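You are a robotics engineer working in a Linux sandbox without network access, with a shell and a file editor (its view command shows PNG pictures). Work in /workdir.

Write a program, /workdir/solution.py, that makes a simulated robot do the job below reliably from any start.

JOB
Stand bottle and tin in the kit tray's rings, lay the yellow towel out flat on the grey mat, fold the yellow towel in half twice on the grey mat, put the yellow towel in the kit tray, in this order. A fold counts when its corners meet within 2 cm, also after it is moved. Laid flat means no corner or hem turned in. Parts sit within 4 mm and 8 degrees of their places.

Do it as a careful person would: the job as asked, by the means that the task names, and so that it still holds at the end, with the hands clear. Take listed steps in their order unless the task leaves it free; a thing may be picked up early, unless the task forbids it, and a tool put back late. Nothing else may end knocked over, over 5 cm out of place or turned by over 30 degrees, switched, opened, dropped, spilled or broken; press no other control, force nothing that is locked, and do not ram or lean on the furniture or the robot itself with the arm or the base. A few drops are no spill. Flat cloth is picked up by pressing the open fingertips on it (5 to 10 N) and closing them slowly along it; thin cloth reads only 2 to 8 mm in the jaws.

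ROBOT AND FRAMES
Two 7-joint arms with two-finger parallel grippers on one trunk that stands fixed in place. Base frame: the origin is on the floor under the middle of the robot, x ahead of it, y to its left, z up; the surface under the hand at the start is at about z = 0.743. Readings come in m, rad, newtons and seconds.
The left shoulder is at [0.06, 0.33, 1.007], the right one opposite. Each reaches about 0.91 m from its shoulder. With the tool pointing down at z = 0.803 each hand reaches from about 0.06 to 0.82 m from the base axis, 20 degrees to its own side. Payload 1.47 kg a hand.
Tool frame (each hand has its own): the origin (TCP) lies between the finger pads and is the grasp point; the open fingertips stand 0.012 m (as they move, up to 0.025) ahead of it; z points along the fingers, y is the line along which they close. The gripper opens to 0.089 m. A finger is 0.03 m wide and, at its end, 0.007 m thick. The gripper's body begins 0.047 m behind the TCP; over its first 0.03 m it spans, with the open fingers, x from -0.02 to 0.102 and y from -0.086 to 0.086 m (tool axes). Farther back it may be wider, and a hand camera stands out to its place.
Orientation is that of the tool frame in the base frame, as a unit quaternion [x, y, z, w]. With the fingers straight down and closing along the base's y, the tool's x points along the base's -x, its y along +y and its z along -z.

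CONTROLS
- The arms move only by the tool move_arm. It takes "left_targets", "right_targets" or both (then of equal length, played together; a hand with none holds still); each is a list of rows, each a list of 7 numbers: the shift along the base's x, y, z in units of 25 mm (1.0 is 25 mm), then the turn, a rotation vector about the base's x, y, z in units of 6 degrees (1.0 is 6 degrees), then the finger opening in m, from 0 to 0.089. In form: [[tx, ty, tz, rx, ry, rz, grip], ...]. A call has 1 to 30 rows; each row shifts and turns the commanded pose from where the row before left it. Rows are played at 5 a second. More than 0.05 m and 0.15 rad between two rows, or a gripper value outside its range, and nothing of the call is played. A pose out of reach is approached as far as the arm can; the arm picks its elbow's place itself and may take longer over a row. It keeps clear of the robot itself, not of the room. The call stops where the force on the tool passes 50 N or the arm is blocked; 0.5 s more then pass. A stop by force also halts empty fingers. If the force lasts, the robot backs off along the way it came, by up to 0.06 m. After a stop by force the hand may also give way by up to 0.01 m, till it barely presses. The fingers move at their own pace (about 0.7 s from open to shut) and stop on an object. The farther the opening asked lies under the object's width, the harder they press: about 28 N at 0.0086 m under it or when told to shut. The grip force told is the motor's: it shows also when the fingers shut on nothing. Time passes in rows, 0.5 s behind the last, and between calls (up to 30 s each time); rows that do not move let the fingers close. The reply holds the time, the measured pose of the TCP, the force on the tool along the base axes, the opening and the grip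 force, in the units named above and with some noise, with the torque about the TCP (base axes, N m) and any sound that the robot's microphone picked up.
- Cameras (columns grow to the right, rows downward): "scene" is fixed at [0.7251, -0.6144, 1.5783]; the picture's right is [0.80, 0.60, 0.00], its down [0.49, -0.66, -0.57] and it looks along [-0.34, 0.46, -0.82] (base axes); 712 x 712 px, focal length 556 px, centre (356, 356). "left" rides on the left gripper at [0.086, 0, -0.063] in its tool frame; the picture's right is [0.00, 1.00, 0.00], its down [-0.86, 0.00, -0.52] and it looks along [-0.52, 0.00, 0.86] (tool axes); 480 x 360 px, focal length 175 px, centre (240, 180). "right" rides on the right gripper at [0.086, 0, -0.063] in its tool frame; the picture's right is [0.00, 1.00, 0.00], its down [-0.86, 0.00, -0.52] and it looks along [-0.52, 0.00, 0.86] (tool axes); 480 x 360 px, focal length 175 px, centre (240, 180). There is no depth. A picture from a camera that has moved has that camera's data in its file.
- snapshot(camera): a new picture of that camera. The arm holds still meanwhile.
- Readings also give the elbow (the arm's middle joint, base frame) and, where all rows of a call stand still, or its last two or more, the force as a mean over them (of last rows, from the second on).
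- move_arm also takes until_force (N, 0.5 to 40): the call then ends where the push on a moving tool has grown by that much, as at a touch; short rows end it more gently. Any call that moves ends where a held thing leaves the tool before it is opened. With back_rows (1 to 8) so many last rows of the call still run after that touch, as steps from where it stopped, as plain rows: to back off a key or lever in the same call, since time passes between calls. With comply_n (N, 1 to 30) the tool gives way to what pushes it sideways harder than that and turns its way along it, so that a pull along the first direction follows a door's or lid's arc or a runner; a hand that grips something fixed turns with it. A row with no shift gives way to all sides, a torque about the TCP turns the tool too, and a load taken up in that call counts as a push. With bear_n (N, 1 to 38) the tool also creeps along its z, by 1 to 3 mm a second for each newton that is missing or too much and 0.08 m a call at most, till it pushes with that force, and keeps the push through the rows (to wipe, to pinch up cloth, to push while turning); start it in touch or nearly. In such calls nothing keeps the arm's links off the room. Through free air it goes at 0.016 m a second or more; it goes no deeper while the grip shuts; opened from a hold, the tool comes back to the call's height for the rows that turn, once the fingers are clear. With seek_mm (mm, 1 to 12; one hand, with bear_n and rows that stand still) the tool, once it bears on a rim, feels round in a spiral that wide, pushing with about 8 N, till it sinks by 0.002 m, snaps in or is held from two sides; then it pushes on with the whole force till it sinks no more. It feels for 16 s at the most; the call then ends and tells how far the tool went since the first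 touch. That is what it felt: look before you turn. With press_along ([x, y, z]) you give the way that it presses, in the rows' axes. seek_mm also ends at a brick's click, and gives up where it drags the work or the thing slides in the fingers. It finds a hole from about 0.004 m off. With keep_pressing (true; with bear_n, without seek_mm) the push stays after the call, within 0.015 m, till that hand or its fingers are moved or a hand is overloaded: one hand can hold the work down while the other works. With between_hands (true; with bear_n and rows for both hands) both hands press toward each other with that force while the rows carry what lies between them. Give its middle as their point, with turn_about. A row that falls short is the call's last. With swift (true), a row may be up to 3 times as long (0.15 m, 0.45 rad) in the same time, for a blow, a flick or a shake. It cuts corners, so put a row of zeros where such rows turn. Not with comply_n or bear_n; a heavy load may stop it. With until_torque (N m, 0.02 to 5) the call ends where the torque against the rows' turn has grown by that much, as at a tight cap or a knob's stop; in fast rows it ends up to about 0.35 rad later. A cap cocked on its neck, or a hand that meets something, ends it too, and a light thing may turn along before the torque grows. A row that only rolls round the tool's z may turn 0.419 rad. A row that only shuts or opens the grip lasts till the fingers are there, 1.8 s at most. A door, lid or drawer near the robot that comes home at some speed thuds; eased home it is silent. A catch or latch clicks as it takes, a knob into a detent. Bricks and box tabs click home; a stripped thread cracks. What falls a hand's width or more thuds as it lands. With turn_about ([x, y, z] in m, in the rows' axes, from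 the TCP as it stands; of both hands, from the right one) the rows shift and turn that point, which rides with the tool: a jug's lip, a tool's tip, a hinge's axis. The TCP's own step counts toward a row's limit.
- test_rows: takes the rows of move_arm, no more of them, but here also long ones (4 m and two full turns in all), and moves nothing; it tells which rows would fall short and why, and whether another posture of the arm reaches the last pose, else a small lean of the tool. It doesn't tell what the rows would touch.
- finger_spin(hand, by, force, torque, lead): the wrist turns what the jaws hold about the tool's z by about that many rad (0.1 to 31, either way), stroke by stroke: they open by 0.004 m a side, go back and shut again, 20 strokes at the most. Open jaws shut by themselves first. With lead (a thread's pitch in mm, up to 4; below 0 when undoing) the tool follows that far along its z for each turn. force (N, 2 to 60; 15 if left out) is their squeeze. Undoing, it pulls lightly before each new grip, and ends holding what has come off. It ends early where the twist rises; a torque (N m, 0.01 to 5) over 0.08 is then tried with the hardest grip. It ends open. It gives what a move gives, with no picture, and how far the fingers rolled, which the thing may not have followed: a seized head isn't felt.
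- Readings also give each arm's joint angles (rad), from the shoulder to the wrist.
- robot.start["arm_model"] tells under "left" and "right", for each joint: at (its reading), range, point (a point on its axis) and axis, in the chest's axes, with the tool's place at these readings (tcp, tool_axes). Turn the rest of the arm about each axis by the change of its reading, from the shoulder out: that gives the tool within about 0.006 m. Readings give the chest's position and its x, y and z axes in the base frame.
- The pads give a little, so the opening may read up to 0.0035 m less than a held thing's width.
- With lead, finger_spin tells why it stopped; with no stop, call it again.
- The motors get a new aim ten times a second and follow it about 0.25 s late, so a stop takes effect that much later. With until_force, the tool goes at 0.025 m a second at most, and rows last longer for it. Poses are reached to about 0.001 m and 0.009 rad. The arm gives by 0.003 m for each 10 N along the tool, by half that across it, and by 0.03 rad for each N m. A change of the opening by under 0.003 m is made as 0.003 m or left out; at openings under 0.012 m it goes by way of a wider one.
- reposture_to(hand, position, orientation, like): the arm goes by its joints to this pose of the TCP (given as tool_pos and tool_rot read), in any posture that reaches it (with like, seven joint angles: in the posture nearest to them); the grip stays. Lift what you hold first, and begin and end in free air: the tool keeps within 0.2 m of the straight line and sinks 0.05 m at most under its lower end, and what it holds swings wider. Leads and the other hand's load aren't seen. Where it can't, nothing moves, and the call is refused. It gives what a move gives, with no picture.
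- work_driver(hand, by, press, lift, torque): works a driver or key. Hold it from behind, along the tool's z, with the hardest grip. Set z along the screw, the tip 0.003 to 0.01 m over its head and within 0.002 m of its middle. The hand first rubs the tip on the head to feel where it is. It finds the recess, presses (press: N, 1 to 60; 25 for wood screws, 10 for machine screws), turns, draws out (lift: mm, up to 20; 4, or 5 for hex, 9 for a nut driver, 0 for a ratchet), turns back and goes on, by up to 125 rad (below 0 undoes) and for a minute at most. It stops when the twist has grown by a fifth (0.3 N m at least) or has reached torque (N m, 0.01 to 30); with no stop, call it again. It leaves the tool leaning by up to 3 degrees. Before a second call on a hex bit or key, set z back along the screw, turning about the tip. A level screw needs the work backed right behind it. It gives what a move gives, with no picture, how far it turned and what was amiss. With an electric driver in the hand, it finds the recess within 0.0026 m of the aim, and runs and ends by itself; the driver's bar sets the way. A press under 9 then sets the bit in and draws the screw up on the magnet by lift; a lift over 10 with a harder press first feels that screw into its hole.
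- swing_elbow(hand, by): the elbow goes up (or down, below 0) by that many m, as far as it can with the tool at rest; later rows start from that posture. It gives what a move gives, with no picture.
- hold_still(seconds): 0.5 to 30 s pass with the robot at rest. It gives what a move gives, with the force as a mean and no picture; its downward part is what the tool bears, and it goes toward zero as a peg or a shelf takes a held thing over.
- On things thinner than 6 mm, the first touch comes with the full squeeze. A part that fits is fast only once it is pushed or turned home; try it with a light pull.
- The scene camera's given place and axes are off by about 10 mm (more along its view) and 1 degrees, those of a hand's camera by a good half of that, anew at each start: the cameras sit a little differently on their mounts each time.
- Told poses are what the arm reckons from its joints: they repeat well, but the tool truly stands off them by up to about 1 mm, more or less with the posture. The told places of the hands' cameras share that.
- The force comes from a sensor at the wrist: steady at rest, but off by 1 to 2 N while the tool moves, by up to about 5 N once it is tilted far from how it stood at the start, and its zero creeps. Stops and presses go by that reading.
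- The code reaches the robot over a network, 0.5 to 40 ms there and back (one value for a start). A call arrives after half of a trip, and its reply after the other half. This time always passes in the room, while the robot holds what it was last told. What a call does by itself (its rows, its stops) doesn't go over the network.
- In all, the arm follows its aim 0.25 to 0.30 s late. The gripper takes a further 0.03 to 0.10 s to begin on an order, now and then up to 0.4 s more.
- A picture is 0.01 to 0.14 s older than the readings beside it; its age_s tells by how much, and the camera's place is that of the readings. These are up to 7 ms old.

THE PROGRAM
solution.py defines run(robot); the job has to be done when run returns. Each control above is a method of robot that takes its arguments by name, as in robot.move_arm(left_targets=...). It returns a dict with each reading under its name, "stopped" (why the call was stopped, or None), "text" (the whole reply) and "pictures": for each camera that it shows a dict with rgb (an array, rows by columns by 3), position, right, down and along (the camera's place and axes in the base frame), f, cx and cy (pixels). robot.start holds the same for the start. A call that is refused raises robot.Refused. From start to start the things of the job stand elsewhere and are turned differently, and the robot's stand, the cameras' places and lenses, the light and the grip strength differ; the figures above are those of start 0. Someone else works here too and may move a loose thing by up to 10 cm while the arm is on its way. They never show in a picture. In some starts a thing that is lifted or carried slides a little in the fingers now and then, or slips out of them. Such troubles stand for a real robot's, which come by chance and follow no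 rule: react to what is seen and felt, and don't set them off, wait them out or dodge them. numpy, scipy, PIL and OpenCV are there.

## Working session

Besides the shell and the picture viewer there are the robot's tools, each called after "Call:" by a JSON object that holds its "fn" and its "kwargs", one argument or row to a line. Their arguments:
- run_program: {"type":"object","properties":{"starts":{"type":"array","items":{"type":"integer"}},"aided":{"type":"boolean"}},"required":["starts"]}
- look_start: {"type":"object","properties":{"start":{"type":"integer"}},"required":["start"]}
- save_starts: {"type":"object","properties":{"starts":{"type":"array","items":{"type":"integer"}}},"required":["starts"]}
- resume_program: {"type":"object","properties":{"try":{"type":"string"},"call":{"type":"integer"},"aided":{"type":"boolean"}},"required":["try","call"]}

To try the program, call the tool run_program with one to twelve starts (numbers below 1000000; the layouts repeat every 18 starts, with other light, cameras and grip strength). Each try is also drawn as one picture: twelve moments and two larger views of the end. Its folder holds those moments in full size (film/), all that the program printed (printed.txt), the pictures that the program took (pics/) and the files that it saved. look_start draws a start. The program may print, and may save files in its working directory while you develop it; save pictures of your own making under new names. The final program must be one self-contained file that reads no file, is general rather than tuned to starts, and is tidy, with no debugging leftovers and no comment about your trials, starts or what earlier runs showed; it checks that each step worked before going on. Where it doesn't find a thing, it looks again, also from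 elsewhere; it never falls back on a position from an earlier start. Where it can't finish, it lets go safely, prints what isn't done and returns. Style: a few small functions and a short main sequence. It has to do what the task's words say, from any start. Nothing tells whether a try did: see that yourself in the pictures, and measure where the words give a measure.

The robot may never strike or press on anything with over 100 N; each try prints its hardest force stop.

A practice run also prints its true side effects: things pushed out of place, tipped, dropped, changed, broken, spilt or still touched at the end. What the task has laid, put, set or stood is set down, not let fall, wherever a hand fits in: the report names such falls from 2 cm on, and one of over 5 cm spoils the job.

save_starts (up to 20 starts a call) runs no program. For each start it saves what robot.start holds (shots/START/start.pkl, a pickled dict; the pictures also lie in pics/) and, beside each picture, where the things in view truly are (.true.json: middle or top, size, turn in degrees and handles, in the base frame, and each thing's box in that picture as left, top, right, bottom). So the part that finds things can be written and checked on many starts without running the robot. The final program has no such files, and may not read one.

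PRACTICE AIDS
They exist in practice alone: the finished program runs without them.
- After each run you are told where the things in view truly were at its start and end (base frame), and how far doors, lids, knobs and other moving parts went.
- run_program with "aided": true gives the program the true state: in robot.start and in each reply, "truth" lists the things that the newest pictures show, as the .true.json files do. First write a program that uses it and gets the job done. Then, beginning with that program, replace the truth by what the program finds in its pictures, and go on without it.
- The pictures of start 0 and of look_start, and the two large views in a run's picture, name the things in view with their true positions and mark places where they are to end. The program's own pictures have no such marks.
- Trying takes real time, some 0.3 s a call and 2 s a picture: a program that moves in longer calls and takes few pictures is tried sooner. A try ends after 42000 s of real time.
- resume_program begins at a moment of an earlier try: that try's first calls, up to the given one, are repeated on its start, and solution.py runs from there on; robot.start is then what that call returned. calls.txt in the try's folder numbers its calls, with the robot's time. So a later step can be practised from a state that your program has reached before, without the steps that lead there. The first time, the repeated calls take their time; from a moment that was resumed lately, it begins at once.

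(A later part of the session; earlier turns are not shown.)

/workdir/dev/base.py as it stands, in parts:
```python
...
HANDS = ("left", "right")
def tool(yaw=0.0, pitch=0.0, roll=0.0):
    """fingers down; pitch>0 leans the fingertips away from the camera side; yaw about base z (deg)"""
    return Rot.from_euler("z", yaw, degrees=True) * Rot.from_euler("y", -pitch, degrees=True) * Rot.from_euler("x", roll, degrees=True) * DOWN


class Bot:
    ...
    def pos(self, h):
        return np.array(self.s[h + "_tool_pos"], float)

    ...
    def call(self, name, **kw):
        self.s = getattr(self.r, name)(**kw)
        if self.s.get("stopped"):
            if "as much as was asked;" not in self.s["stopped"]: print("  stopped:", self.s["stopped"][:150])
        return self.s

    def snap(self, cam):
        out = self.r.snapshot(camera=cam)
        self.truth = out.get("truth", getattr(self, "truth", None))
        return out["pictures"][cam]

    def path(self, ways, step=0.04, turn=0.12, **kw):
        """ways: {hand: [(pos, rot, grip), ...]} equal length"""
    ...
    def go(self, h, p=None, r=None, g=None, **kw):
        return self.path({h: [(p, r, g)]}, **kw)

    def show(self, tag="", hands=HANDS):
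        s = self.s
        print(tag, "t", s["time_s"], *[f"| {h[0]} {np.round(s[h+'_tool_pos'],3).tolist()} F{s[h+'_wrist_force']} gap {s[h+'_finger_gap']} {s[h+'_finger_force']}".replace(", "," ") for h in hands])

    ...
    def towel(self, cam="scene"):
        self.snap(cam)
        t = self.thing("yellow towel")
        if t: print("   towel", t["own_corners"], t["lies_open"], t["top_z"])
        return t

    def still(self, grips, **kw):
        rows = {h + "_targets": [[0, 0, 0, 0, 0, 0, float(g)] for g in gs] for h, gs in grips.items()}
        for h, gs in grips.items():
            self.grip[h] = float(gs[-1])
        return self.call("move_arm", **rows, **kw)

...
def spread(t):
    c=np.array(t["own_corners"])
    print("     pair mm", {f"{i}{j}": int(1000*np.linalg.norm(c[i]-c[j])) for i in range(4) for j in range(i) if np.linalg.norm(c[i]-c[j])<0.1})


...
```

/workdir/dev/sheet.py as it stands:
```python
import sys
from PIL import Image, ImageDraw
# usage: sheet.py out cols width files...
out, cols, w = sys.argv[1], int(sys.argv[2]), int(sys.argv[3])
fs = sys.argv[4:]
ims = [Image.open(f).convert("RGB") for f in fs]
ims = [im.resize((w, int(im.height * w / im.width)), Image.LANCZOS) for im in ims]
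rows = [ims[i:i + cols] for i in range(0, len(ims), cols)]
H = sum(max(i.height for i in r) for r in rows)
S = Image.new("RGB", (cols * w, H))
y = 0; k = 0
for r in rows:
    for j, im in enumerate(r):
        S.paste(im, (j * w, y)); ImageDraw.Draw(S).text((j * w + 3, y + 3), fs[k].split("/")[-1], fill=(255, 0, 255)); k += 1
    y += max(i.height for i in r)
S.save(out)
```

View /workdir/runs/021_start0/film.png

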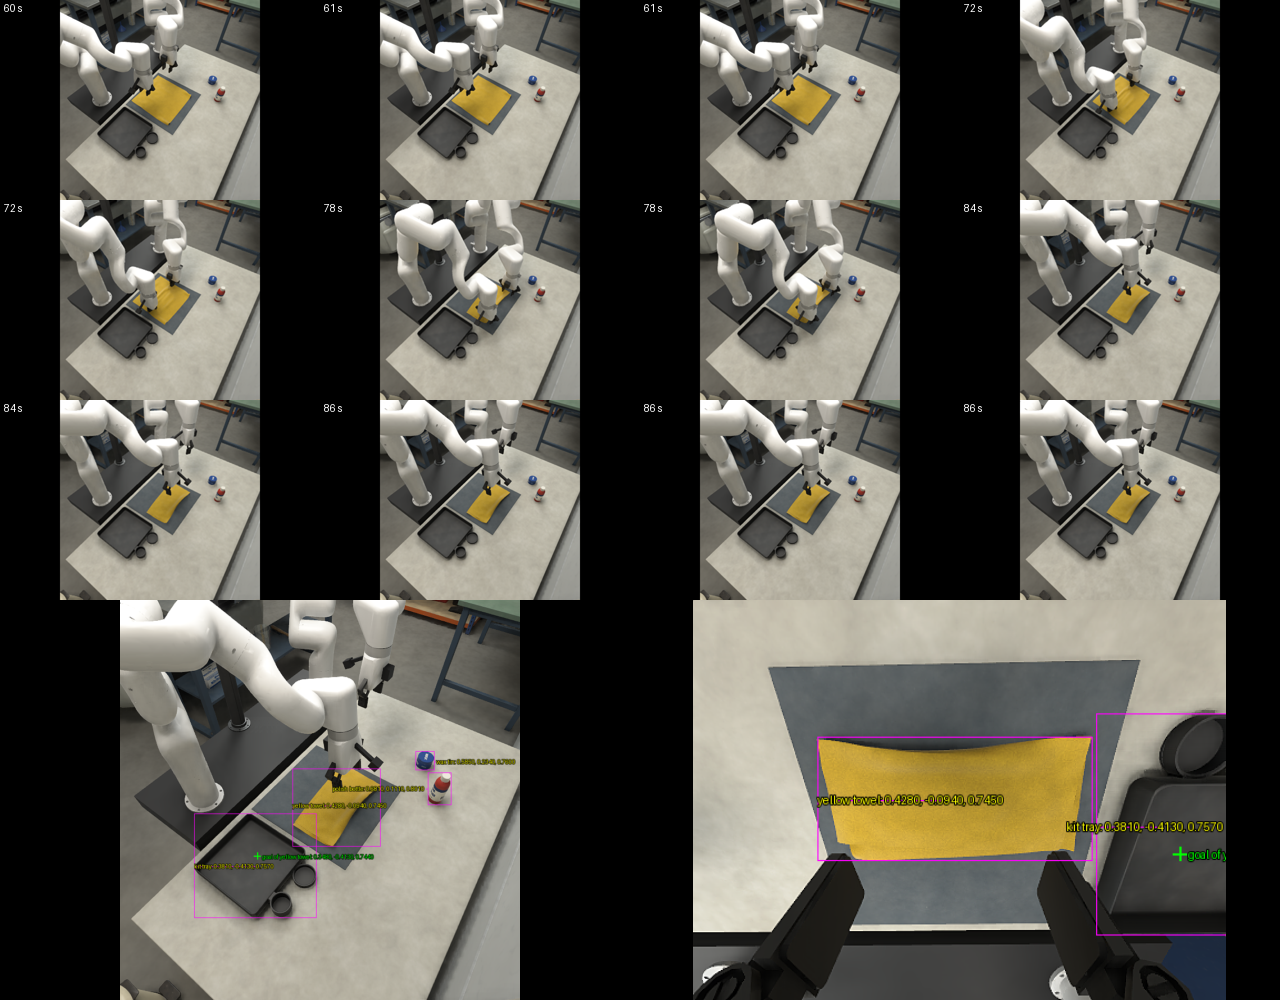

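```bash
cd /workdir; python3 dev/sheet.py /tmp/a.png 2 800 runs/017_start0/pics/054_right.png $(ls runs/021_start0/pics/*right.png | tail -1); tail -14 runs/021_start0/calls.txt
```

```text
38 59.7 s snapshot
39 60.7 s hold_still
40 60.7 s snapshot
41 61.9 s move_arm
42 63.0 s move_arm
43 64.8 s move_arm
44 71.7 s move_arm
45 73.7 s move_arm
46 76.6 s move_arm
47 78.0 s move_arm
48 84.5 s move_arm
49 86.4 s move_arm
50 86.4 s snapshot
51 86.5 s snapshotTraceback (most recent call last):
  File "/workdir/dev/sheet.py", line 6, in <module>
    ims = [Image.open(f).convert("RGB") for f in fs]
           ~~~~~~~~~~^^^
    fp = builtins.open(filename, "rb")
FileNotFoundError: [Errno 2] No such file or directory: 'runs/017_start0/pics/054_right.png'
```

View /tmp/a.png

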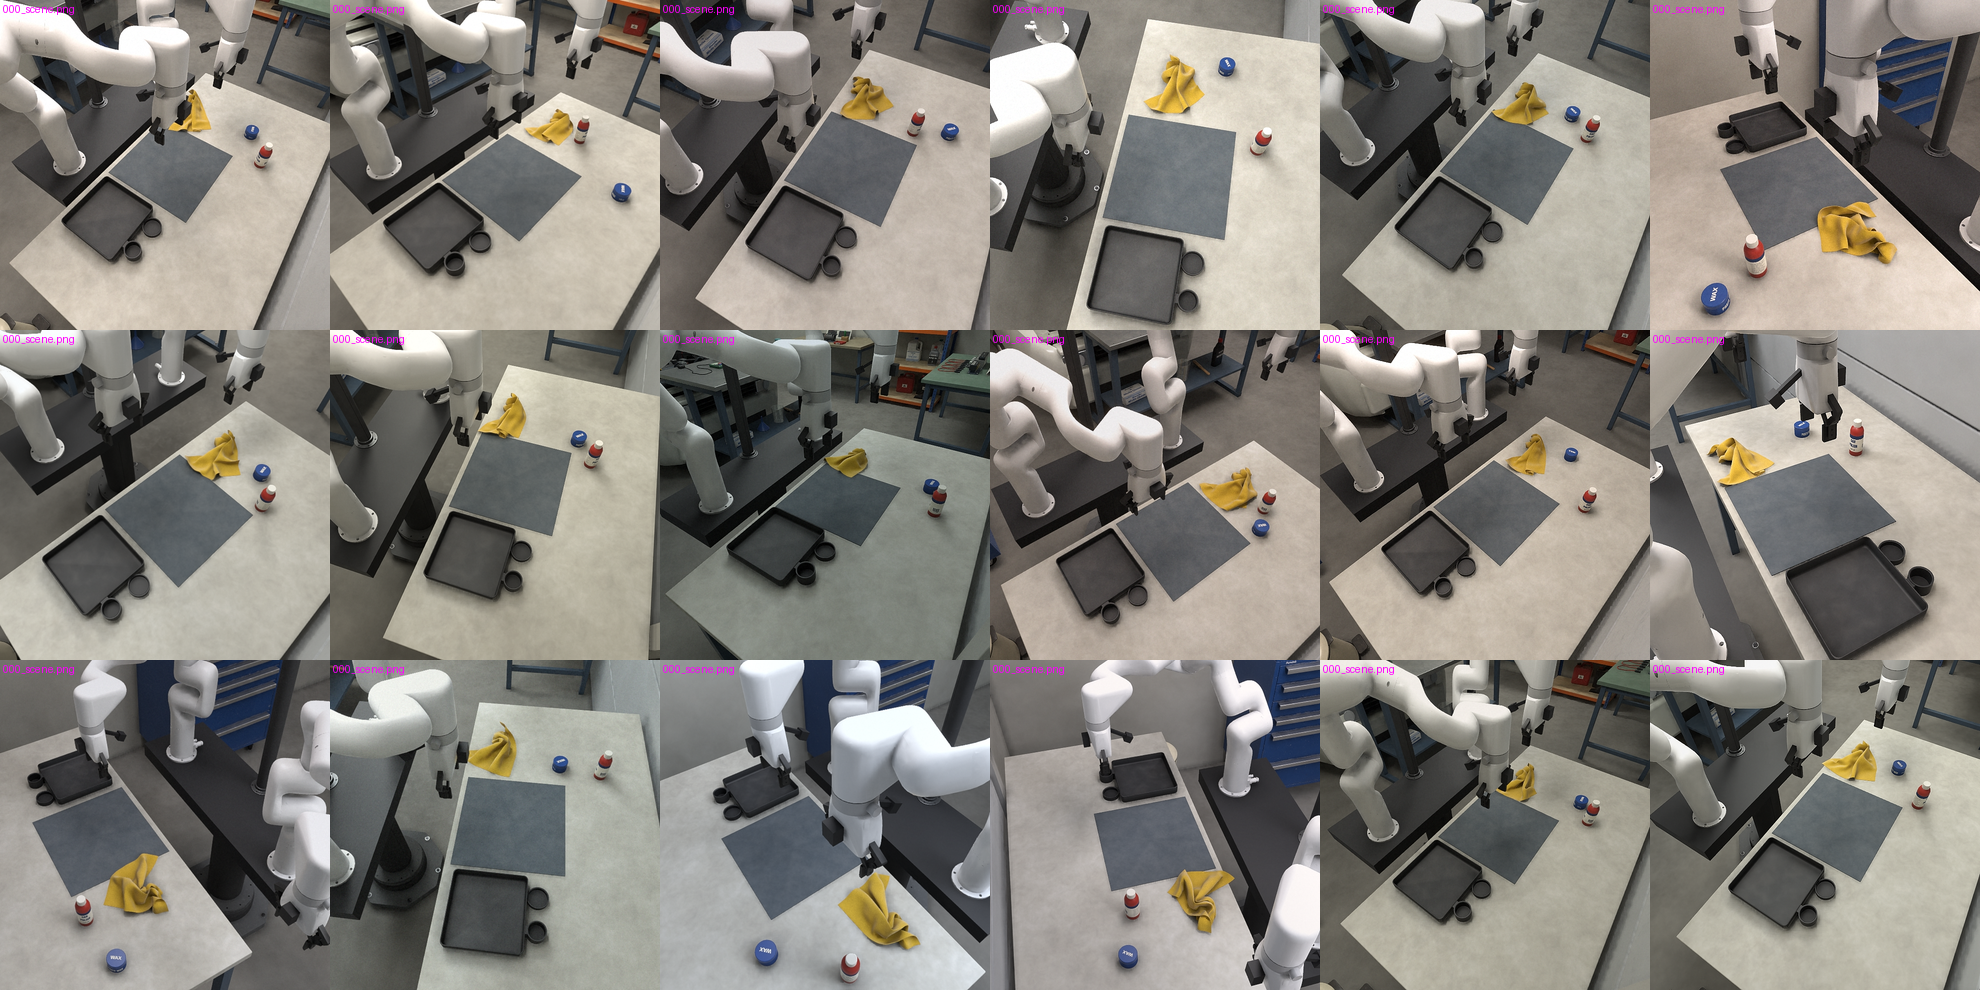

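```bash
cd /workdir; f=$(ls runs/017_start0/pics/*right.png | tail -1); echo $f; cat ${f%.png}.json; python3 - <<EOF
from PIL import Image
im=Image.open("$f"); im.crop((60,80,420,300)).resize((1080,660),Image.BICUBIC).save('/tmp/a.png')
EOF
```

```text
runs/017_start0/pics/070_right.png
{"position": [0.494, -0.0938, 0.9786], "right": [-0.0019, -1.0, 0.004], "down": [-0.9339, 0.0031, 0.3577], "along": [-0.3577, -0.003, -0.9339], "f": 174.7, "cx": 240.0, "cy": 180.0, "age_s": 0.024}
```

View /tmp/a.png

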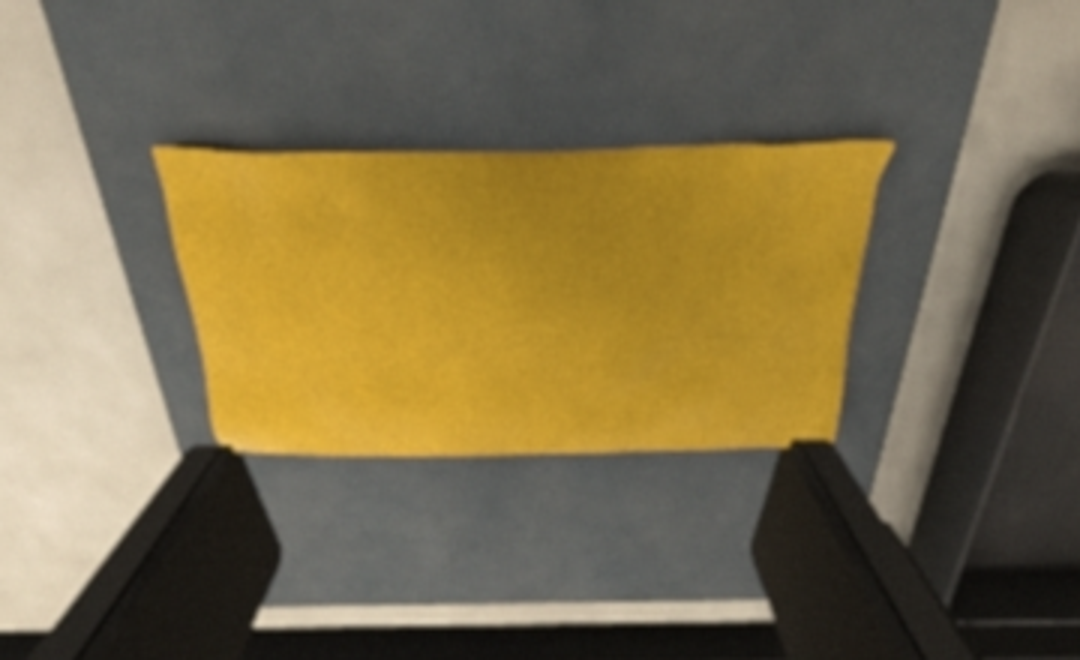

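```bash
cd /workdir; cat >> dev/base.py <<'EOF'


def ground(pic, uv, z):
    d = np.array(pic["along"]) + (uv[0] - pic["cx"]) / pic["f"] * np.array(pic["right"]) + (uv[1] - pic["cy"]) / pic["f"] * np.array(pic["down"])
    return np.array(pic["position"]) + d * (z - pic["position"][2]) / d[2]


def tcp_for(tip, r):
    return np.array(tip, float) - r.apply([0, 0, 0.0245])
EOF
python3 - <<'EOF'
import json,sys
sys.path.insert(0,'dev')
from base import *
p=json.load(open('runs/017_start0/pics/070_right.json'))
for uv,z in (((233,80+150/3),0.75),((233,80+457/3),0.745),((60+153/3,80+146/3),0.753),((60+893/3,80+141/3),0.753),((60+213/3,80+447/3),.745),((60+838/3,80+441/3),.745)): print(ground(p,uv,z).round(3))
EOF
cat > dev/e10.py <<'EOF'
def run(robot):
    robot.start = robot.hold_still(seconds=0.5)
    b = Bot(robot)
    t=b.towel(); c=np.array(t["own_corners"])[:,:2]
    y=c[:,1].mean(); xe=0.326; xs=0.470
    b.path({"left":[([0.35,0.2,0.95],tool(135),0.04),([0.35,0.1,0.9],tool(0),0.04),([xe+0.03,y,0.82],tool(0),0.04)],
            "right":[([0.5,-0.1,0.9],tool(-180),0.04),(None,None,None),([xs+0.02,y,0.85],tool(-180),0.04)]},turn=0.14)
    b.go("left",[xe+0.03,y,0.774],step=0.016)
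    b.still({"left":[0.04]*4},bear_n=4)
    b.call("move_arm",left_targets=[[0.1,0,0,0,0,0,0.04]]*4+[[0,0,0,0,0,0,0.04]],bear_n=4)
    b.show("dragged",["left"]); b.towel()
    R={"left":tool(0,8),"right":tool(-180,0)}
    b.go("left",b.pos("left")+[0,0,0.02]); b.towel(); b.snap("left")
    P={"left":tcp_for([xe+0.013,y,0.746],R["left"]),"right":tcp_for([xs-0.010,y,0.746],R["right"])}
    b.path({h:[(P[h]+[0,0,0.02],R[h],0.04)] for h in HANDS})
    b.path({h:[(P[h]+[0,0,0.003],R[h],0.04)] for h in HANDS},step=0.016)
    b.still({h:[0.04]*6 for h in HANDS},bear_n=7)
    b.show("press"); b.snap("left")
    b.still({h:[0.031,0.022,0.013,0] for h in HANDS},bear_n=7)
    b.show("shut"); b.towel(); b.snap("left")
    b.path({h:[(P[h]+[0,dy,dz],R[h],None) for dy,dz in ((0,0.08),(0.03,0.157),(0.06,0.157))] for h in HANDS},step=0.03)
    b.show("up"); b.towel(); b.snap("left")
    b.path({h:[(P[h]+[0,dy,dz],R[h],None) for dy,dz in ((0.04,0.13),(-0.04,0.062),(-0.08,0.022),(-0.105,0.009))] for h in HANDS},step=0.025)
    b.show("down"); b.towel()
    b.still({"left":[0.05],"right":[0.05]})
    b.path({"left":[(b.pos("left")+[0,0,0.08],None,None),([0.35,0.3,1.0],None,0.089)],"right":[(b.pos("right")+[0,0,0.08],None,None),([0.40,y-0.05,0.87],tool(-180,-10),0.089)]})
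    spread(b.towel()); b.snap("right")
EOF
cat dev/base.py dev/e10.py > solution.py
```

```text
[ 0.474 -0.086  0.75 ]
[ 0.314 -0.083  0.745]
[0.476 0.065 0.753]
[ 0.478 -0.241  0.753]
[0.321 0.08  0.745]
[ 0.323 -0.253  0.745]
```

Call:
{"fn": "resume_program", "kwargs": {
  "try": "017_start0",
  "call": 54,
  "aided": true
}}

```text
start 0: the program ran to its end; ended at 115 s after 27 calls; force stops 0; side effects: none; picture: runs/022_start0/film.png
truly, at the start (base frame, m): polish bottle middle [0.681, 0.111, 0.801], turned -45.0 degrees; wax tin middle [0.585, 0.234, 0.76], turned -76.0 degrees; yellow towel middle [0.304, 0.205, 0.758], its own corners [[0.215, 0.309, 0.759], [0.288, 0.253, 0.741], [0.276, 0.049, 0.744], [0.428, 0.167, 0.741]], 32% lying open; grey mat top [0.395, -0.095, 0.743], turned -90.0 degrees; kit tray top [0.348, -0.413, 0.744], turned -90.0 degrees; kit tray middle [0.381, -0.413, 0.757], turned -90.0 degrees
truly, at the end (base frame, m): polish bottle middle [0.681, 0.111, 0.801], turned -45.0 degrees; wax tin middle [0.585, 0.234, 0.76], turned -76.0 degrees; yellow towel middle [0.423, -0.12, 0.755], its own corners [[0.32, -0.062, 0.744], [0.328, -0.076, 0.744], [0.382, -0.089, 0.756], [0.498, -0.022, 0.75]], 32% lying open; grey mat top [0.395, -0.095, 0.743], turned -90.0 degrees; kit tray top [0.348, -0.413, 0.744], turned -90.0 degrees; kit tray middle [0.381, -0.413, 0.757], turned -90.0 degrees
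   towel [[0.328, 0.059, 0.744], [0.326, -0.236, 0.747], [0.327, -0.243, 0.75], [0.332, 0.05, 0.744]] 0.51 0.753
dragged t 93.3 | l [0.359 -0.049 0.826] F[0.1 -0.4 0.0] gap 0.0399 0.1
   towel [[0.328, 0.059, 0.744], [0.326, -0.236, 0.747], [0.327, -0.243, 0.75], [0.332, 0.05, 0.744]] 0.51 0.753
   towel [[0.328, 0.059, 0.744], [0.326, -0.236, 0.747], [0.327, -0.243, 0.75], [0.332, 0.05, 0.744]] 0.51 0.753
press t 99.3 | l [0.337 -0.093 0.77] F[-1.2 1.8 6.8] gap 0.0399 0.4 | r [0.459 -0.092 0.768] F[-1.8 -1.6 6.1] gap 0.0399 0.6
shut t 106.1 | l [0.337 -0.093 0.771] F[1.0 1.8 8.3] gap 0.0048 4.6 | r [0.461 -0.092 0.769] F[0.6 -1.1 7.0] gap 0.008 13.2
   towel [[0.326, 0.043, 0.744], [0.327, -0.22, 0.745], [0.329, -0.238, 0.751], [0.334, 0.049, 0.746]] 0.47 0.762
up t 108.2 | l [0.336 -0.032 0.923] F[0.3 -0.1 0.1] gap 0.0024 28.2 | r [0.458 -0.033 0.924] F[0.1 0.0 -0.2] gap 0.002 27.9
   towel [[0.325, -0.057, 0.769], [0.335, -0.052, 0.768], [0.384, -0.076, 0.765], [0.406, 0.013, 0.745]] 0.14 0.912
down t 113.1 | l [0.335 -0.197 0.78] F[0.8 -0.5 1.3] gap 0.0024 28.1 | r [0.459 -0.198 0.779] F[-1.2 0.3 0.1] gap 0.002 28.1
   towel [[0.325, -0.063, 0.744], [0.328, -0.076, 0.744], [0.382, -0.089, 0.755], [0.492, -0.022, 0.753]] 0.28 0.795
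   towel [[0.32, -0.062, 0.744], [0.328, -0.076, 0.744], [0.382, -0.089, 0.756], [0.498, -0.022, 0.75]] 0.32 0.786
     pair mm {'10': 16, '20': 68, '21': 56}
```

```bash
cd /workdir; python3 - <<'EOF'
import json,sys
sys.path.insert(0,'dev')
from base import *
from PIL import Image, ImageDraw
p=json.load(open('runs/017_start0/pics/070_right.json'))
def proj(p,X):
    d=np.array(X)-p['position']; return np.array([d@p['right'],d@p['down']])/(d@p['along'])*p['f']+[p['cx'],p['cy']]
im=Image.open('runs/017_start0/pics/070_right.png').resize((960,720),Image.BICUBIC); D=ImageDraw.Draw(im)
for X in [[0.328, 0.059, 0.744], [0.326, -0.236, 0.747], [0.327, -0.243, 0.75], [0.332, 0.05, 0.744]]+[[0.395+a,-0.095+b,0.743] for a in (-.18,.18) for b in (-.18,.18)]:
    u=proj(p,X)*2; D.ellipse([u[0]-3,u[1]-3,u[0]+3,u[1]+3],outline=(255,0,0))
im.save('/tmp/a.png')
EOF
ls runs/017_start0/pics
```

```text
052_right.json
052_right.png
054_scene.json
054_scene.png
060_scene.json
060_scene.png
062_scene.json
062_scene.png
063_right.json
063_right.png
065_scene.json
065_scene.png
069_scene.json
069_scene.png
070_right.json
070_right.png
```

View /tmp/a.png

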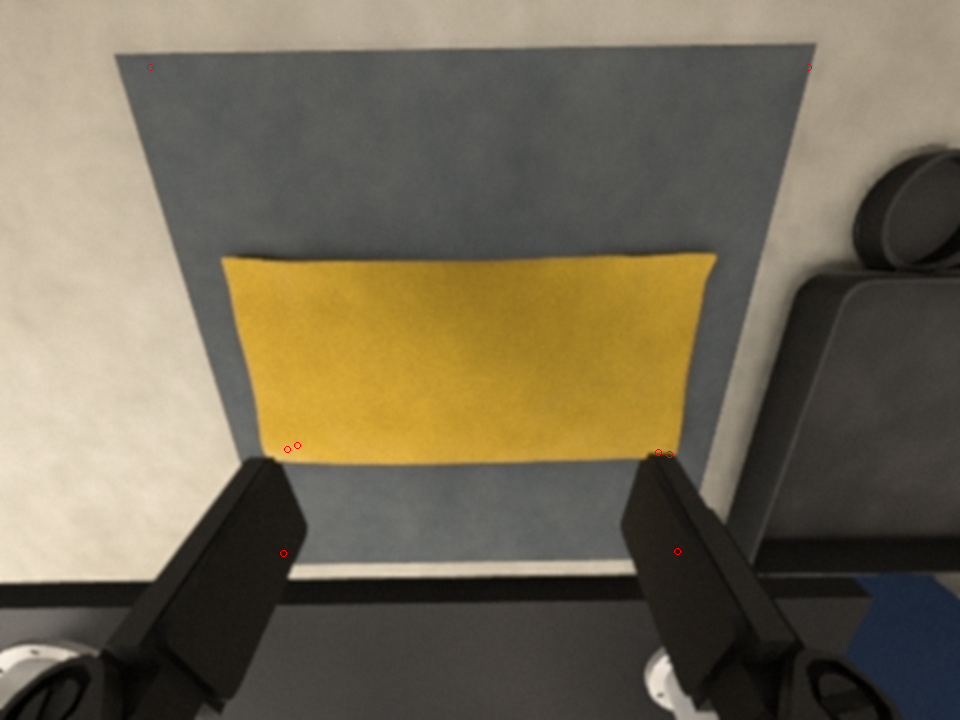

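```bash
cd /workdir; cat > dev/e11.py <<'EOF'
def run(robot):
    robot.start = robot.hold_still(seconds=0.5)
    b = Bot(robot)
    y=-0.0925; xe=0.326; xs=0.470
    b.path({"left":[([0.35,0.2,0.95],tool(135),0.04),([0.35,0.1,0.9],tool(0),0.04),([xe+0.03,y,0.82],tool(0),0.04)],
            "right":[([0.5,-0.1,0.9],tool(-180),0.04),(None,None,None),([xs+0.02,y,0.85],tool(-180),0.04)]},turn=0.14)
    print(b.s["text"])
    b.go("left",[xe+0.03,y,0.80],step=0.016)
    print(b.s["text"])
    for h in HANDS: print([j["range"] for j in robot.start.get("arm_model",{}).get(h,{}).get("joints",[])])
EOF
cat dev/base.py dev/e11.py > solution.py; python3 - <<'EOF'
import pickle
s=pickle.load(open('/workdir/shots/0/start.pkl','rb'))
print(s['arm_model'])
EOF
```

```text
{'left': {'at': [0.69063, -0.22323, -0.23789, 2.12686, -0.05515, 1.23081, -2.66233], 'range': [[-3.05433, 3.05433], [-2.02458, 2.05949], [-3.05433, 3.05433], [-0.05236, 3.15905], [-3.05433, 3.05433], [-1.65806, 3.10669], [-3.05433, 3.05433]], 'point': [[0.06, 0.33, 0.0], [0.06, 0.33, 0.0], [0.01, 0.3713, 0.2857], [0.0562, 0.3492, 0.297], [0.368, 0.1929, 0.2563], [0.368, 0.1929, 0.2563], [0.4357, 0.1579, 0.1595]], 'axis': [[0.0, 0.0, -1.0], [0.637, 0.7709, 0.0], [0.1707, -0.1411, -0.9752], [0.442, 0.8955, -0.0522], [-0.8381, 0.433, 0.3319], [0.4589, 0.8885, -0.0001], [-0.0015, 0.0009, 1.0]], 'slides': [False, False, False, False, False, False, False], 'tcp': [0.4359, 0.1578, 0.0097], 'tool_axes': [[-1.0, -0.0024, -0.0015], [-0.0024, 1.0, -0.0009], [0.0015, -0.0009, -1.0]]}, 'right': {'at': [1.43588, -0.44838, -0.86848, 2.12983, -0.34907, 1.33012, -2.43788], 'range': [[-3.05433, 3.05433], [-2.02458, 2.05949], [-3.05433, 3.05433], [-0.05236, 3.15905], [-3.05433, 3.05433], [-1.65806, 3.10669], [-3.05433, 3.05433]], 'point':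 [[0.06, -0.33, 0.0], [0.06, -0.33, 0.0], [0.0429, -0.4559, 0.264], [0.0867, -0.431, 0.2787], [0.3702, -0.224, 0.267], [0.3702, -0.224, 0.267], [0.4279, -0.1749, 0.1699]], 'axis': [[0.0, 0.0, 1.0], [-0.9909, 0.1346, 0.0], [-0.0583, -0.4295, 0.9012], [-0.5475, 0.7686, 0.3309], [0.7386, 0.6298, -0.2406], [-0.649, 0.7608, -0.0011], [-0.001, -0.0024, -1.0]], 'slides': [False, False, False, False, False, False, False], 'tcp': [0.4277, -0.1753, 0.0201], 'tool_axes': [[-1.0, -0.0027, 0.001], [-0.0027, 1.0, -0.0024], [-0.001, -0.0024, -1.0]]}}
```

Call:
{"fn": "resume_program", "kwargs": {
  "try": "017_start0",
  "call": 54
}}

```text
start 0: the program ran to its end; ended at 91 s after 4 calls; force stops 0; side effects: none; picture: runs/023_start0/film.png
truly, at the start (base frame, m): polish bottle middle [0.681, 0.111, 0.801], turned -45.0 degrees; wax tin middle [0.585, 0.234, 0.76], turned -76.0 degrees; yellow towel middle [0.304, 0.205, 0.758], its own corners [[0.215, 0.309, 0.759], [0.288, 0.253, 0.741], [0.276, 0.049, 0.744], [0.428, 0.167, 0.741]], 32% lying open; grey mat top [0.395, -0.095, 0.743], turned -90.0 degrees; kit tray top [0.348, -0.413, 0.744], turned -90.0 degrees; kit tray middle [0.381, -0.413, 0.757], turned -90.0 degrees
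truly, at the end (base frame, m): polish bottle middle [0.681, 0.111, 0.801], turned -45.0 degrees; wax tin middle [0.585, 0.234, 0.76], turned -76.0 degrees; yellow towel middle [0.395, -0.093, 0.745], its own corners [[0.328, 0.059, 0.744], [0.326, -0.236, 0.747], [0.327, -0.243, 0.75], [0.332, 0.05, 0.744]], 51% lying open; grey mat top [0.395, -0.095, 0.743], turned -90.0 degrees; kit tray top [0.348, -0.413, 0.744], turned -90.0 degrees; kit tray middle [0.381, -0.413, 0.757], turned -90.0 degrees
time_s: 90.1
left_tool_pos: [0.3547, -0.0446, 0.8419]
left_tool_rot: [0.003, 1.0, 0.0, -0.002]
left_wrist_force: [0.1, 0.1, -0.1]
left_ft_torque: [-0.03, 0.01, 0.0]
left_finger_gap: 0.0399
left_finger_force: 0.0
left_joint angles: [2.972, -0.438, -2.014, 2.161, -0.529, 0.857, -1.866]
left_elbow: [0.211, 0.308, 1.263]
left hand out of reach, approached as far as the arm can: row 9 (row 9: the arm would meet the other arm; short by 0.019 m and 0.0 rad)
right_tool_pos: [0.4915, -0.0931, 0.8576]
right_tool_rot: [1.0, 0.0, -0.002, 0.003]
right_wrist_force: [0.1, -0.3, 0.2]
right_ft_torque: [0.04, 0.01, -0.01]
right_finger_gap: 0.0399
right_finger_force: 0.1
right_joint angles: [1.082, 0.262, -0.606, 2.101, 0.195, 0.838, 0.361]
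right_elbow: [0.141, -0.2401, 1.279]
left joints allow a turn about the tool's z of: [1.571, -4.887]
right joints allow a turn about the tool's z of: [1.047, -3.491]
chest position: [-0.0001, -0.0001, 1.007]
chest axes: [[1.0, -0.0001, 0.0], [0.0001, 1.0, 0.0], [0.0, 0.0, 1.0]]
time_s: 90.9
left_tool_pos: [0.355, -0.0486, 0.8375]
left_tool_rot: [0.003, 1.0, -0.002, -0.001]
left_wrist_force: [0.2, -0.1, 0.1]
left_ft_torque: [0.02, 0.02, 0.0]
left_finger_gap: 0.0399
left_finger_force: 0.1
left_joint angles: [2.998, -0.459, -2.035, 2.15, -0.55, 0.852, -1.847]
left_elbow: [0.2161, 0.305, 1.2591]
left hand out of reach, approached as far as the arm can: row 1 (row 1: the arm would meet the other arm; short by 0.01 m and 0.0 rad)
right_tool_pos: [0.4914, -0.093, 0.8579]
right_tool_rot: [1.0, 0.0, -0.002, 0.003]
right_wrist_force: [0.0, -0.2, 0.3]
right_ft_torque: [0.03, 0.0, 0.0]
right_finger_gap: 0.0399
right_finger_force: 0.0
right_joint angles: [1.084, 0.262, -0.606, 2.101, 0.195, 0.84, 0.361]
right_elbow: [0.141, -0.2401, 1.279]
left joints allow a turn about the tool's z of: [0.0, -4.887]
chest position: [-0.0001, -0.0001, 1.007]
chest axes: [[1.0, 0.0, 0.0], [0.0, 1.0, 0.0], [0.0, 0.0, 1.0]]
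[]
[]
```

```bash
cd /workdir
python3 - <<'EOF'
import json,glob,pickle,numpy as np
for i in range(18):
    T={}
    for f in glob.glob(f'shots/{i}/pics/*.true.json'):
        for t in json.load(open(f))['things']:
            T[t['name']+('T' if 'top' in t else '')]=t
    s=pickle.load(open(f'shots/{i}/start.pkl','rb'))
    m=T['grey matT']['top']; b=T['polish bottle']['centre']; t=T['wax tin']['centre']
    d=lambda p,sy: np.hypot(p[0]-.06,p[1]-sy)
    print(i,'mat',m[:2],T['grey matT']['yaw'],'bot',b[:2],f"L{d(b,.33):.2f} R{d(b,-.33):.2f}",'tin',t[:2],f"L{d(t,.33):.2f} R{d(t,-.33):.2f}",f"sep {np.hypot(b[0]-t[0],b[1]-t[1]):.2f}",'L',np.round(s['left_tool_pos'],2),'R',np.round(s['right_tool_pos'],2), np.round(s['chest position'],3))
EOF
```

```text
0 mat [0.395, -0.095] -90.0 bot [0.681, 0.111] L0.66 R0.76 tin [0.585, 0.234] L0.53 R0.77 sep 0.16 L [0.44 0.16 1.02] R [ 0.43 -0.18  1.03] [-0.    -0.     1.007]
1 mat [0.445, -0.045] -90.0 bot [0.513, 0.303] L0.45 R0.78 tin [0.767, 0.144] L0.73 R0.85 sep 0.30 L [0.45 0.29 1.04] R [ 0.45 -0.1   1.02] [-0.    -0.     1.007]
2 mat [0.545, 0.005] -90.0 bot [0.691, 0.237] L0.64 R0.85 tin [0.814, 0.286] L0.76 R0.97 sep 0.13 L [0.44 0.25 1.03] R [ 0.44 -0.15  1.01] [0.    0.    1.007]
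3 mat [0.595, -0.145] -90.0 bot [0.846, -0.016] L0.86 R0.85 tin [0.715, 0.279] L0.66 R0.89 sep 0.32 L [0.47 0.65 1.04] R [ 0.39 -0.25  1.05] [-0.     0.     1.007]
4 mat [0.545, -0.045] -90.0 bot [0.745, 0.206] L0.70 R0.87 tin [0.652, 0.274] L0.59 R0.85 sep 0.12 L [0.42 0.19 1.04] R [ 0.45 -0.12  1.01] [0.    0.    1.007]
5 mat [0.395, -0.095] -90.0 bot [0.609, 0.13] L0.58 R0.72 tin [0.717, 0.163] L0.68 R0.82 sep 0.11 L [0.42 0.19 1.08] R [ 0.43 -0.17  1.06] [0.    0.    1.007]
6 mat [0.595, -0.145] -90.0 bot [0.773, 0.082] L0.75 R0.82 tin [0.69, 0.185] L0.65 R0.81 sep 0.13 L [0.49 0.21 0.99] R [ 0.45 -0.23  1.08] [ 0.    -0.     1.007]
7 mat [0.495, 0.005] -90.0 bot [0.748, 0.154] L0.71 R0.84 tin [0.687, 0.246] L0.63 R0.85 sep 0.11 L [0.31 0.64 1.08] R [ 0.38 -0.09  1.06] [0.    0.    1.007]
8 mat [0.445, -0.045] -90.0 bot [0.78, 0.053] L0.77 R0.82 tin [0.73, 0.181] L0.69 R0.84 sep 0.14 L [0.45 0.24 1.05] R [ 0.43 -0.17  1.01] [0.    0.    1.007]
9 mat [0.495, 0.055] -90.0 bot [0.6, 0.387] L0.54 R0.90 tin [0.655, 0.302] L0.60 R0.87 sep 0.10 L [0.27 0.67 1.07] R [ 0.46 -0.07  1.  ] [-0.    -0.     1.007]
10 mat [0.545, -0.045] -90.0 bot [0.806, 0.182] L0.76 R0.90 tin [0.611, 0.387] L0.55 R0.90 sep 0.28 L [0.39 0.25 1.07] R [ 0.44 -0.14  1.05] [-0.    -0.     1.007]
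11 mat [0.445, -0.045] -90.0 bot [0.707, 0.098] L0.69 R0.78 tin [0.605, 0.293] L0.55 R0.83 sep 0.22 L [0.39 0.25 1.09] R [ 0.45 -0.12  1.04] [0.    0.    1.007]
12 mat [0.545, -0.095] -90.0 bot [0.717, 0.183] L0.67 R0.83 tin [0.698, 0.354] L0.64 R0.94 sep 0.17 L [0.35 0.61 1.04] R [ 0.48 -0.18  0.98] [-0.    -0.     1.007]
13 mat [0.595, -0.095] -90.0 bot [0.902, 0.147] L0.86 R0.97 tin [0.752, 0.169] L0.71 R0.85 sep 0.15 L [0.45 0.67 1.04] R [ 0.43 -0.17  1.04] [-0.    -0.     1.007]
14 mat [0.445, -0.095] -90.0 bot [0.532, 0.326] L0.47 R0.81 tin [0.679, 0.166] L0.64 R0.79 sep 0.22 L [0.46 0.22 1.08] R [ 0.44 -0.13  1.04] [-0.     0.     1.007]
15 mat [0.445, -0.145] -90.0 bot [0.575, 0.135] L0.55 R0.69 tin [0.62, 0.282] L0.56 R0.83 sep 0.15 L [0.38 0.58 1.08] R [ 0.57 -0.31  0.99] [-0.    -0.     1.007]
16 mat [0.445, -0.045] -90.0 bot [0.725, 0.194] L0.68 R0.85 tin [0.66, 0.272] L0.60 R0.85 sep 0.10 L [0.43 0.18 1.04] R [ 0.45 -0.11  0.98] [ 0.    -0.     1.007]
17 mat [0.495, -0.095] -90.0 bot [0.719, 0.126] L0.69 R0.80 tin [0.582, 0.261] L0.53 R0.79 sep 0.19 L [0.49 0.21 0.99] R [ 0.43 -0.18  1.07] [ 0.    -0.     1.007]
```

```bash
cd /workdir; mkdir -p src; cat > src/a_rig.py <<'EOF'
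"""Packs a polishing kit: bottle and tin go into the tray's rings, then the towel is spread,
folded twice on the mat and laid in the tray. Lengths are in m, angles in degrees."""
import cv2
import numpy as np
from scipy import ndimage
from scipy.optimize import least_squares
from scipy.spatial.transform import Rotation

HANDS = ("left", "right")
SIDE = {"left": 1, "right": -1}
SHOULDER = {"left": np.array([0.06, 0.33, 1.007]), "right": np.array([0.06, -0.33, 1.007])}
DOWN = Rotation.from_quat([0, 1, 0, 0])
OPEN, TIP = 0.089, 0.0245           # widest opening; fingertips ahead of the TCP when nearly shut
TABLE_Z, MAT_Z, MAT_SIZE = 0.740, 0.743, 0.36


class Trouble(Exception):
    """A step that could not be completed."""


# ---------------------------------------------------------------- moving

def turned(yaw, pitch=0.0, roll=0.0):
    """Tool orientation. At yaw 0 the camera is on the robot's side of the fingers;
    a pitch below 0 swings the fingertips toward the camera's side."""
    return Rotation.from_euler("ZYX", [yaw, -pitch, roll], degrees=True) * DOWN


def pose(at=None, yaw=None, pitch=None, roll=None, grip=None):
    """A waypoint [x, y, z, yaw, pitch, roll, grip]; what is left out stays as it was."""
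    return np.array([*([None] * 3 if at is None else at), yaw, pitch, roll, grip], float)


def heading(angle):
    return np.array([np.cos(np.radians(angle)), np.sin(np.radians(angle))])


def bearing(vector):
    return np.degrees(np.arctan2(vector[1], vector[0]))


def unit(vector):
    return np.asarray(vector) / np.linalg.norm(vector)


def nearest_turn(angle, to, period=360):
    return to + (angle - to + period / 2) % period - period / 2


class Rig:
    """The two arms and their cameras."""

    def __init__(self, robot):
        self.robot, self.now = robot, robot.start
        self.yaw = {h: 0.0 for h in HANDS}
        self.grip = {h: OPEN for h in HANDS}
        self.camera_error = {h: np.zeros(6) for h in HANDS}
        self.mount = {h: self.rot(h).inv().apply(robot.start["pictures"][h]["position"] - self.pos(h))
                      for h in HANDS}

    def pos(self, hand):
        return np.array(self.now[hand + "_tool_pos"], float)

    def rot(self, hand):
        return Rotation.from_quat(self.now[hand + "_tool_rot"])

    def gap(self, hand):
        return self.now[hand + "_finger_gap"]

    def force(self, hand):
        return np.array(self.now[hand + "_wrist_force"], float)

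    def state(self, hand):
        yaw, pitch, roll = (self.rot(hand) * DOWN.inv()).as_euler("ZYX", degrees=True)
        self.yaw[hand] = nearest_turn(yaw, self.yaw[hand])
        return pose(self.pos(hand), self.yaw[hand], -pitch, roll, self.grip[hand])

    def rows(self, ways, step, turn):
        """Cuts each hand's waypoints into the rows of move_arm; also gives the pose after each row."""
        last = {h: self.state(h) for h in ways}
        rows, poses = {h: [] for h in ways}, {h: [] for h in ways}
        for points in zip(*ways.values()):
            goal = {h: np.where(np.isnan(p), last[h], p) for h, p in zip(ways, points)}
            count = max(max(np.linalg.norm((goal[h] - last[h])[:3]) / step,
                            np.linalg.norm((goal[h] - last[h])[3:6]) / turn, 1) for h in ways)
            for h in ways:
                line = np.linspace(last[h], goal[h], int(np.ceil(count)) + 1)
                line[:, 6] = goal[h][6]
                for a, b in zip(line, line[1:]):
                    spin = (turned(*b[3:6]) * turned(*a[3:6]).inv()).as_rotvec(degrees=True)
                    rows[h].append(np.r_[(b - a)[:3] / 0.025, spin / 6, b[6]].tolist())
                    poses[h].append(b)
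            last = goal
        return rows, poses

    def move(self, ways, step=0.04, turn=7.5, **options):
        """Moves the hands together through their waypoints; True if they arrive."""
        rows, poses = self.rows(ways, step, turn)
        for first in range(0, len(next(iter(rows.values()))), 30):
            part = slice(first, first + 30)
            self.now = self.robot.move_arm(**{h + "_targets": rows[h][part] for h in ways}, **options)
            for h in ways:
                self.yaw[h], self.grip[h] = poses[h][part][-1][[3, 6]]
            if self.now["stopped"]:
                return False
        return all(np.linalg.norm(self.pos(h) - poses[h][-1][:3]) < 0.012 for h in ways)

    def go(self, hand, *points, **options):
        return self.move({hand: points}, **options)

    def look(self, hand):
        return View(self.robot.snapshot(camera=hand)["pictures"][hand], self.camera_error[hand], hand)

    def eye_pose(self, hand, eye, yaw, pitch=-30.0):
        """The waypoint that brings the hand's camera to a place; at pitch -30 it looks down."""
        return pose(np.asarray(eye) - turned(yaw, pitch).apply(self.mount[hand]), yaw, pitch, 0, OPEN)


# ---------------------------------------------------------------- seeing

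class View:
    """A picture with its camera, whose told pose is corrected by a shift and turn in its own axes."""

    def __init__(self, picture, error, hand):
        self.picture, self.hand, self.rgb = picture, hand, np.asarray(picture["rgb"])
        told = np.array([picture[k] for k in ("right", "down", "along")], float).T
        self.eye = picture["position"] + told @ error[:3]
        self.axes = told @ Rotation.from_rotvec(error[3:]).as_matrix()
        self.f, self.centre = picture["f"], np.array([picture["cx"], picture["cy"]]) - 0.5

    def pixels(self, points):
        local = (np.asarray(points) - self.eye) @ self.axes
        return local[..., :2] / np.maximum(local[..., 2:], 1e-6) * self.f + self.centre

    def rays(self, pixels):
        flat = (np.asarray(pixels, float) - self.centre) / self.f
        return np.concatenate([flat, np.ones_like(flat[..., :1])], -1) @ self.axes.T

    def ground(self, pixels, z):
        rays = self.rays(pixels)
        return (self.eye + rays * (z - self.eye[2]) / rays[..., 2:])[..., :2]
EOF
cat > dev/dbg.py <<'EOF'


def truth(rig, name, key=None):
    ts = [t for t in rig.robot.snapshot(camera="scene").get("truth", []) + rig.robot.start.get("truth", []) if t["name"] == name and (key is None or key in t)]
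    return ts[0] if ts else None


def show(rig, tag="", hands=HANDS):
    s = rig.now
    print(tag, "t", s["time_s"], *[f"| {h[0]} {np.round(s[h+'_tool_pos'],3).tolist()} F{s[h+'_wrist_force']} gap {s[h+'_finger_gap']} {s[h+'_finger_force']}".replace(", ", " ") for h in hands])


def why(rig):
    print("   !!", [l[:170] for l in rig.now["text"].split("\n") if "reach" in l or "stop" in l.lower()])
EOF
cat > dev/s1.py <<'EOF'


def run(robot):
    rig = Rig(robot)
    T = {t["name"] + ("T" if "top" in t else ""): t for t in robot.start["truth"]}
    def go(h, *p):
        if not rig.go(h, *p): print(h, np.round(p[-1], 2)); why(rig)
    ok = rig.move({h: [pose([0.40, 0.3 * SIDE[h], 1.06], grip=OPEN), rig.eye_pose(h, [0.52, 0.25 * SIDE[h], 1.17], 180 * SIDE[h])] for h in HANDS})
    if not ok: why(rig)
    for h in HANDS: rig.look(h)
    for k in ("grey mat", "polish bottle", "wax tin", "yellow towel"):
        if k not in T and k + "T" not in T: T[k + ("T" if k == "grey mat" else "")] = truth(rig, k)
    m = np.array(T["grey matT"]["top"][:2])
    def out(h, xy): return nearest_turn(bearing(np.array(xy[:2]) - SHOULDER[h][:2]) + 180, 180 * SIDE[h])
    def calib(h):
        s = SIDE[h]
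        for dx, dy, z, yaw in ((0, 0, 1.08, 180), (0, 0.03, 1.0, 90), (-0.02, 0.02, 0.96, 135)):
            go(h, rig.eye_pose(h, [m[0] + dx, m[1] + s * dy, z], s * yaw)); rig.look(h)
    go("left", pose([0.35, 0.42, 1.05]))
    calib("right")
    c = m + [0.098, -0.318]
    go("right", rig.eye_pose("right", [c[0] - 0.08, c[1], 1.04], -180)); rig.look("right")
    for dy in (0.05, -0.05):
        go("right", rig.eye_pose("right", [c[0], c[1] + dy, 0.94], -180)); rig.look("right")
    go("right", pose([0.40, -0.5, 1.0]))
    calib("left")
    t = np.array(T["yellow towel"]["centre"][:2])
    for dx, dy, z in ((0, 0, 1.04), (0.06, -0.05, 0.98), (-0.04, -0.05, 0.98)):
        go("left", rig.eye_pose("left", [t[0] + dx, t[1] + dy, z], 180)); rig.look("left")
    go("left", pose([None, None, 1.0]))
    for k in ("polish bottle", "wax tin"):
        p = np.array(T[k]["centre"][:2]); d = p - SHOULDER["left"][:2]
        e = SHOULDER["left"][:2] + unit(d) * min(np.linalg.norm(d), 0.78)
        go("left", rig.eye_pose("left", [*e, 1.04], out("left", p))); rig.look("left")
    print([np.round(rig.now[h + "_joint angles"], 1).tolist() for h in HANDS])
EOF
cat src/a_rig.py dev/dbg.py dev/s1.py > solution.py
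```

```text
(no output)
```

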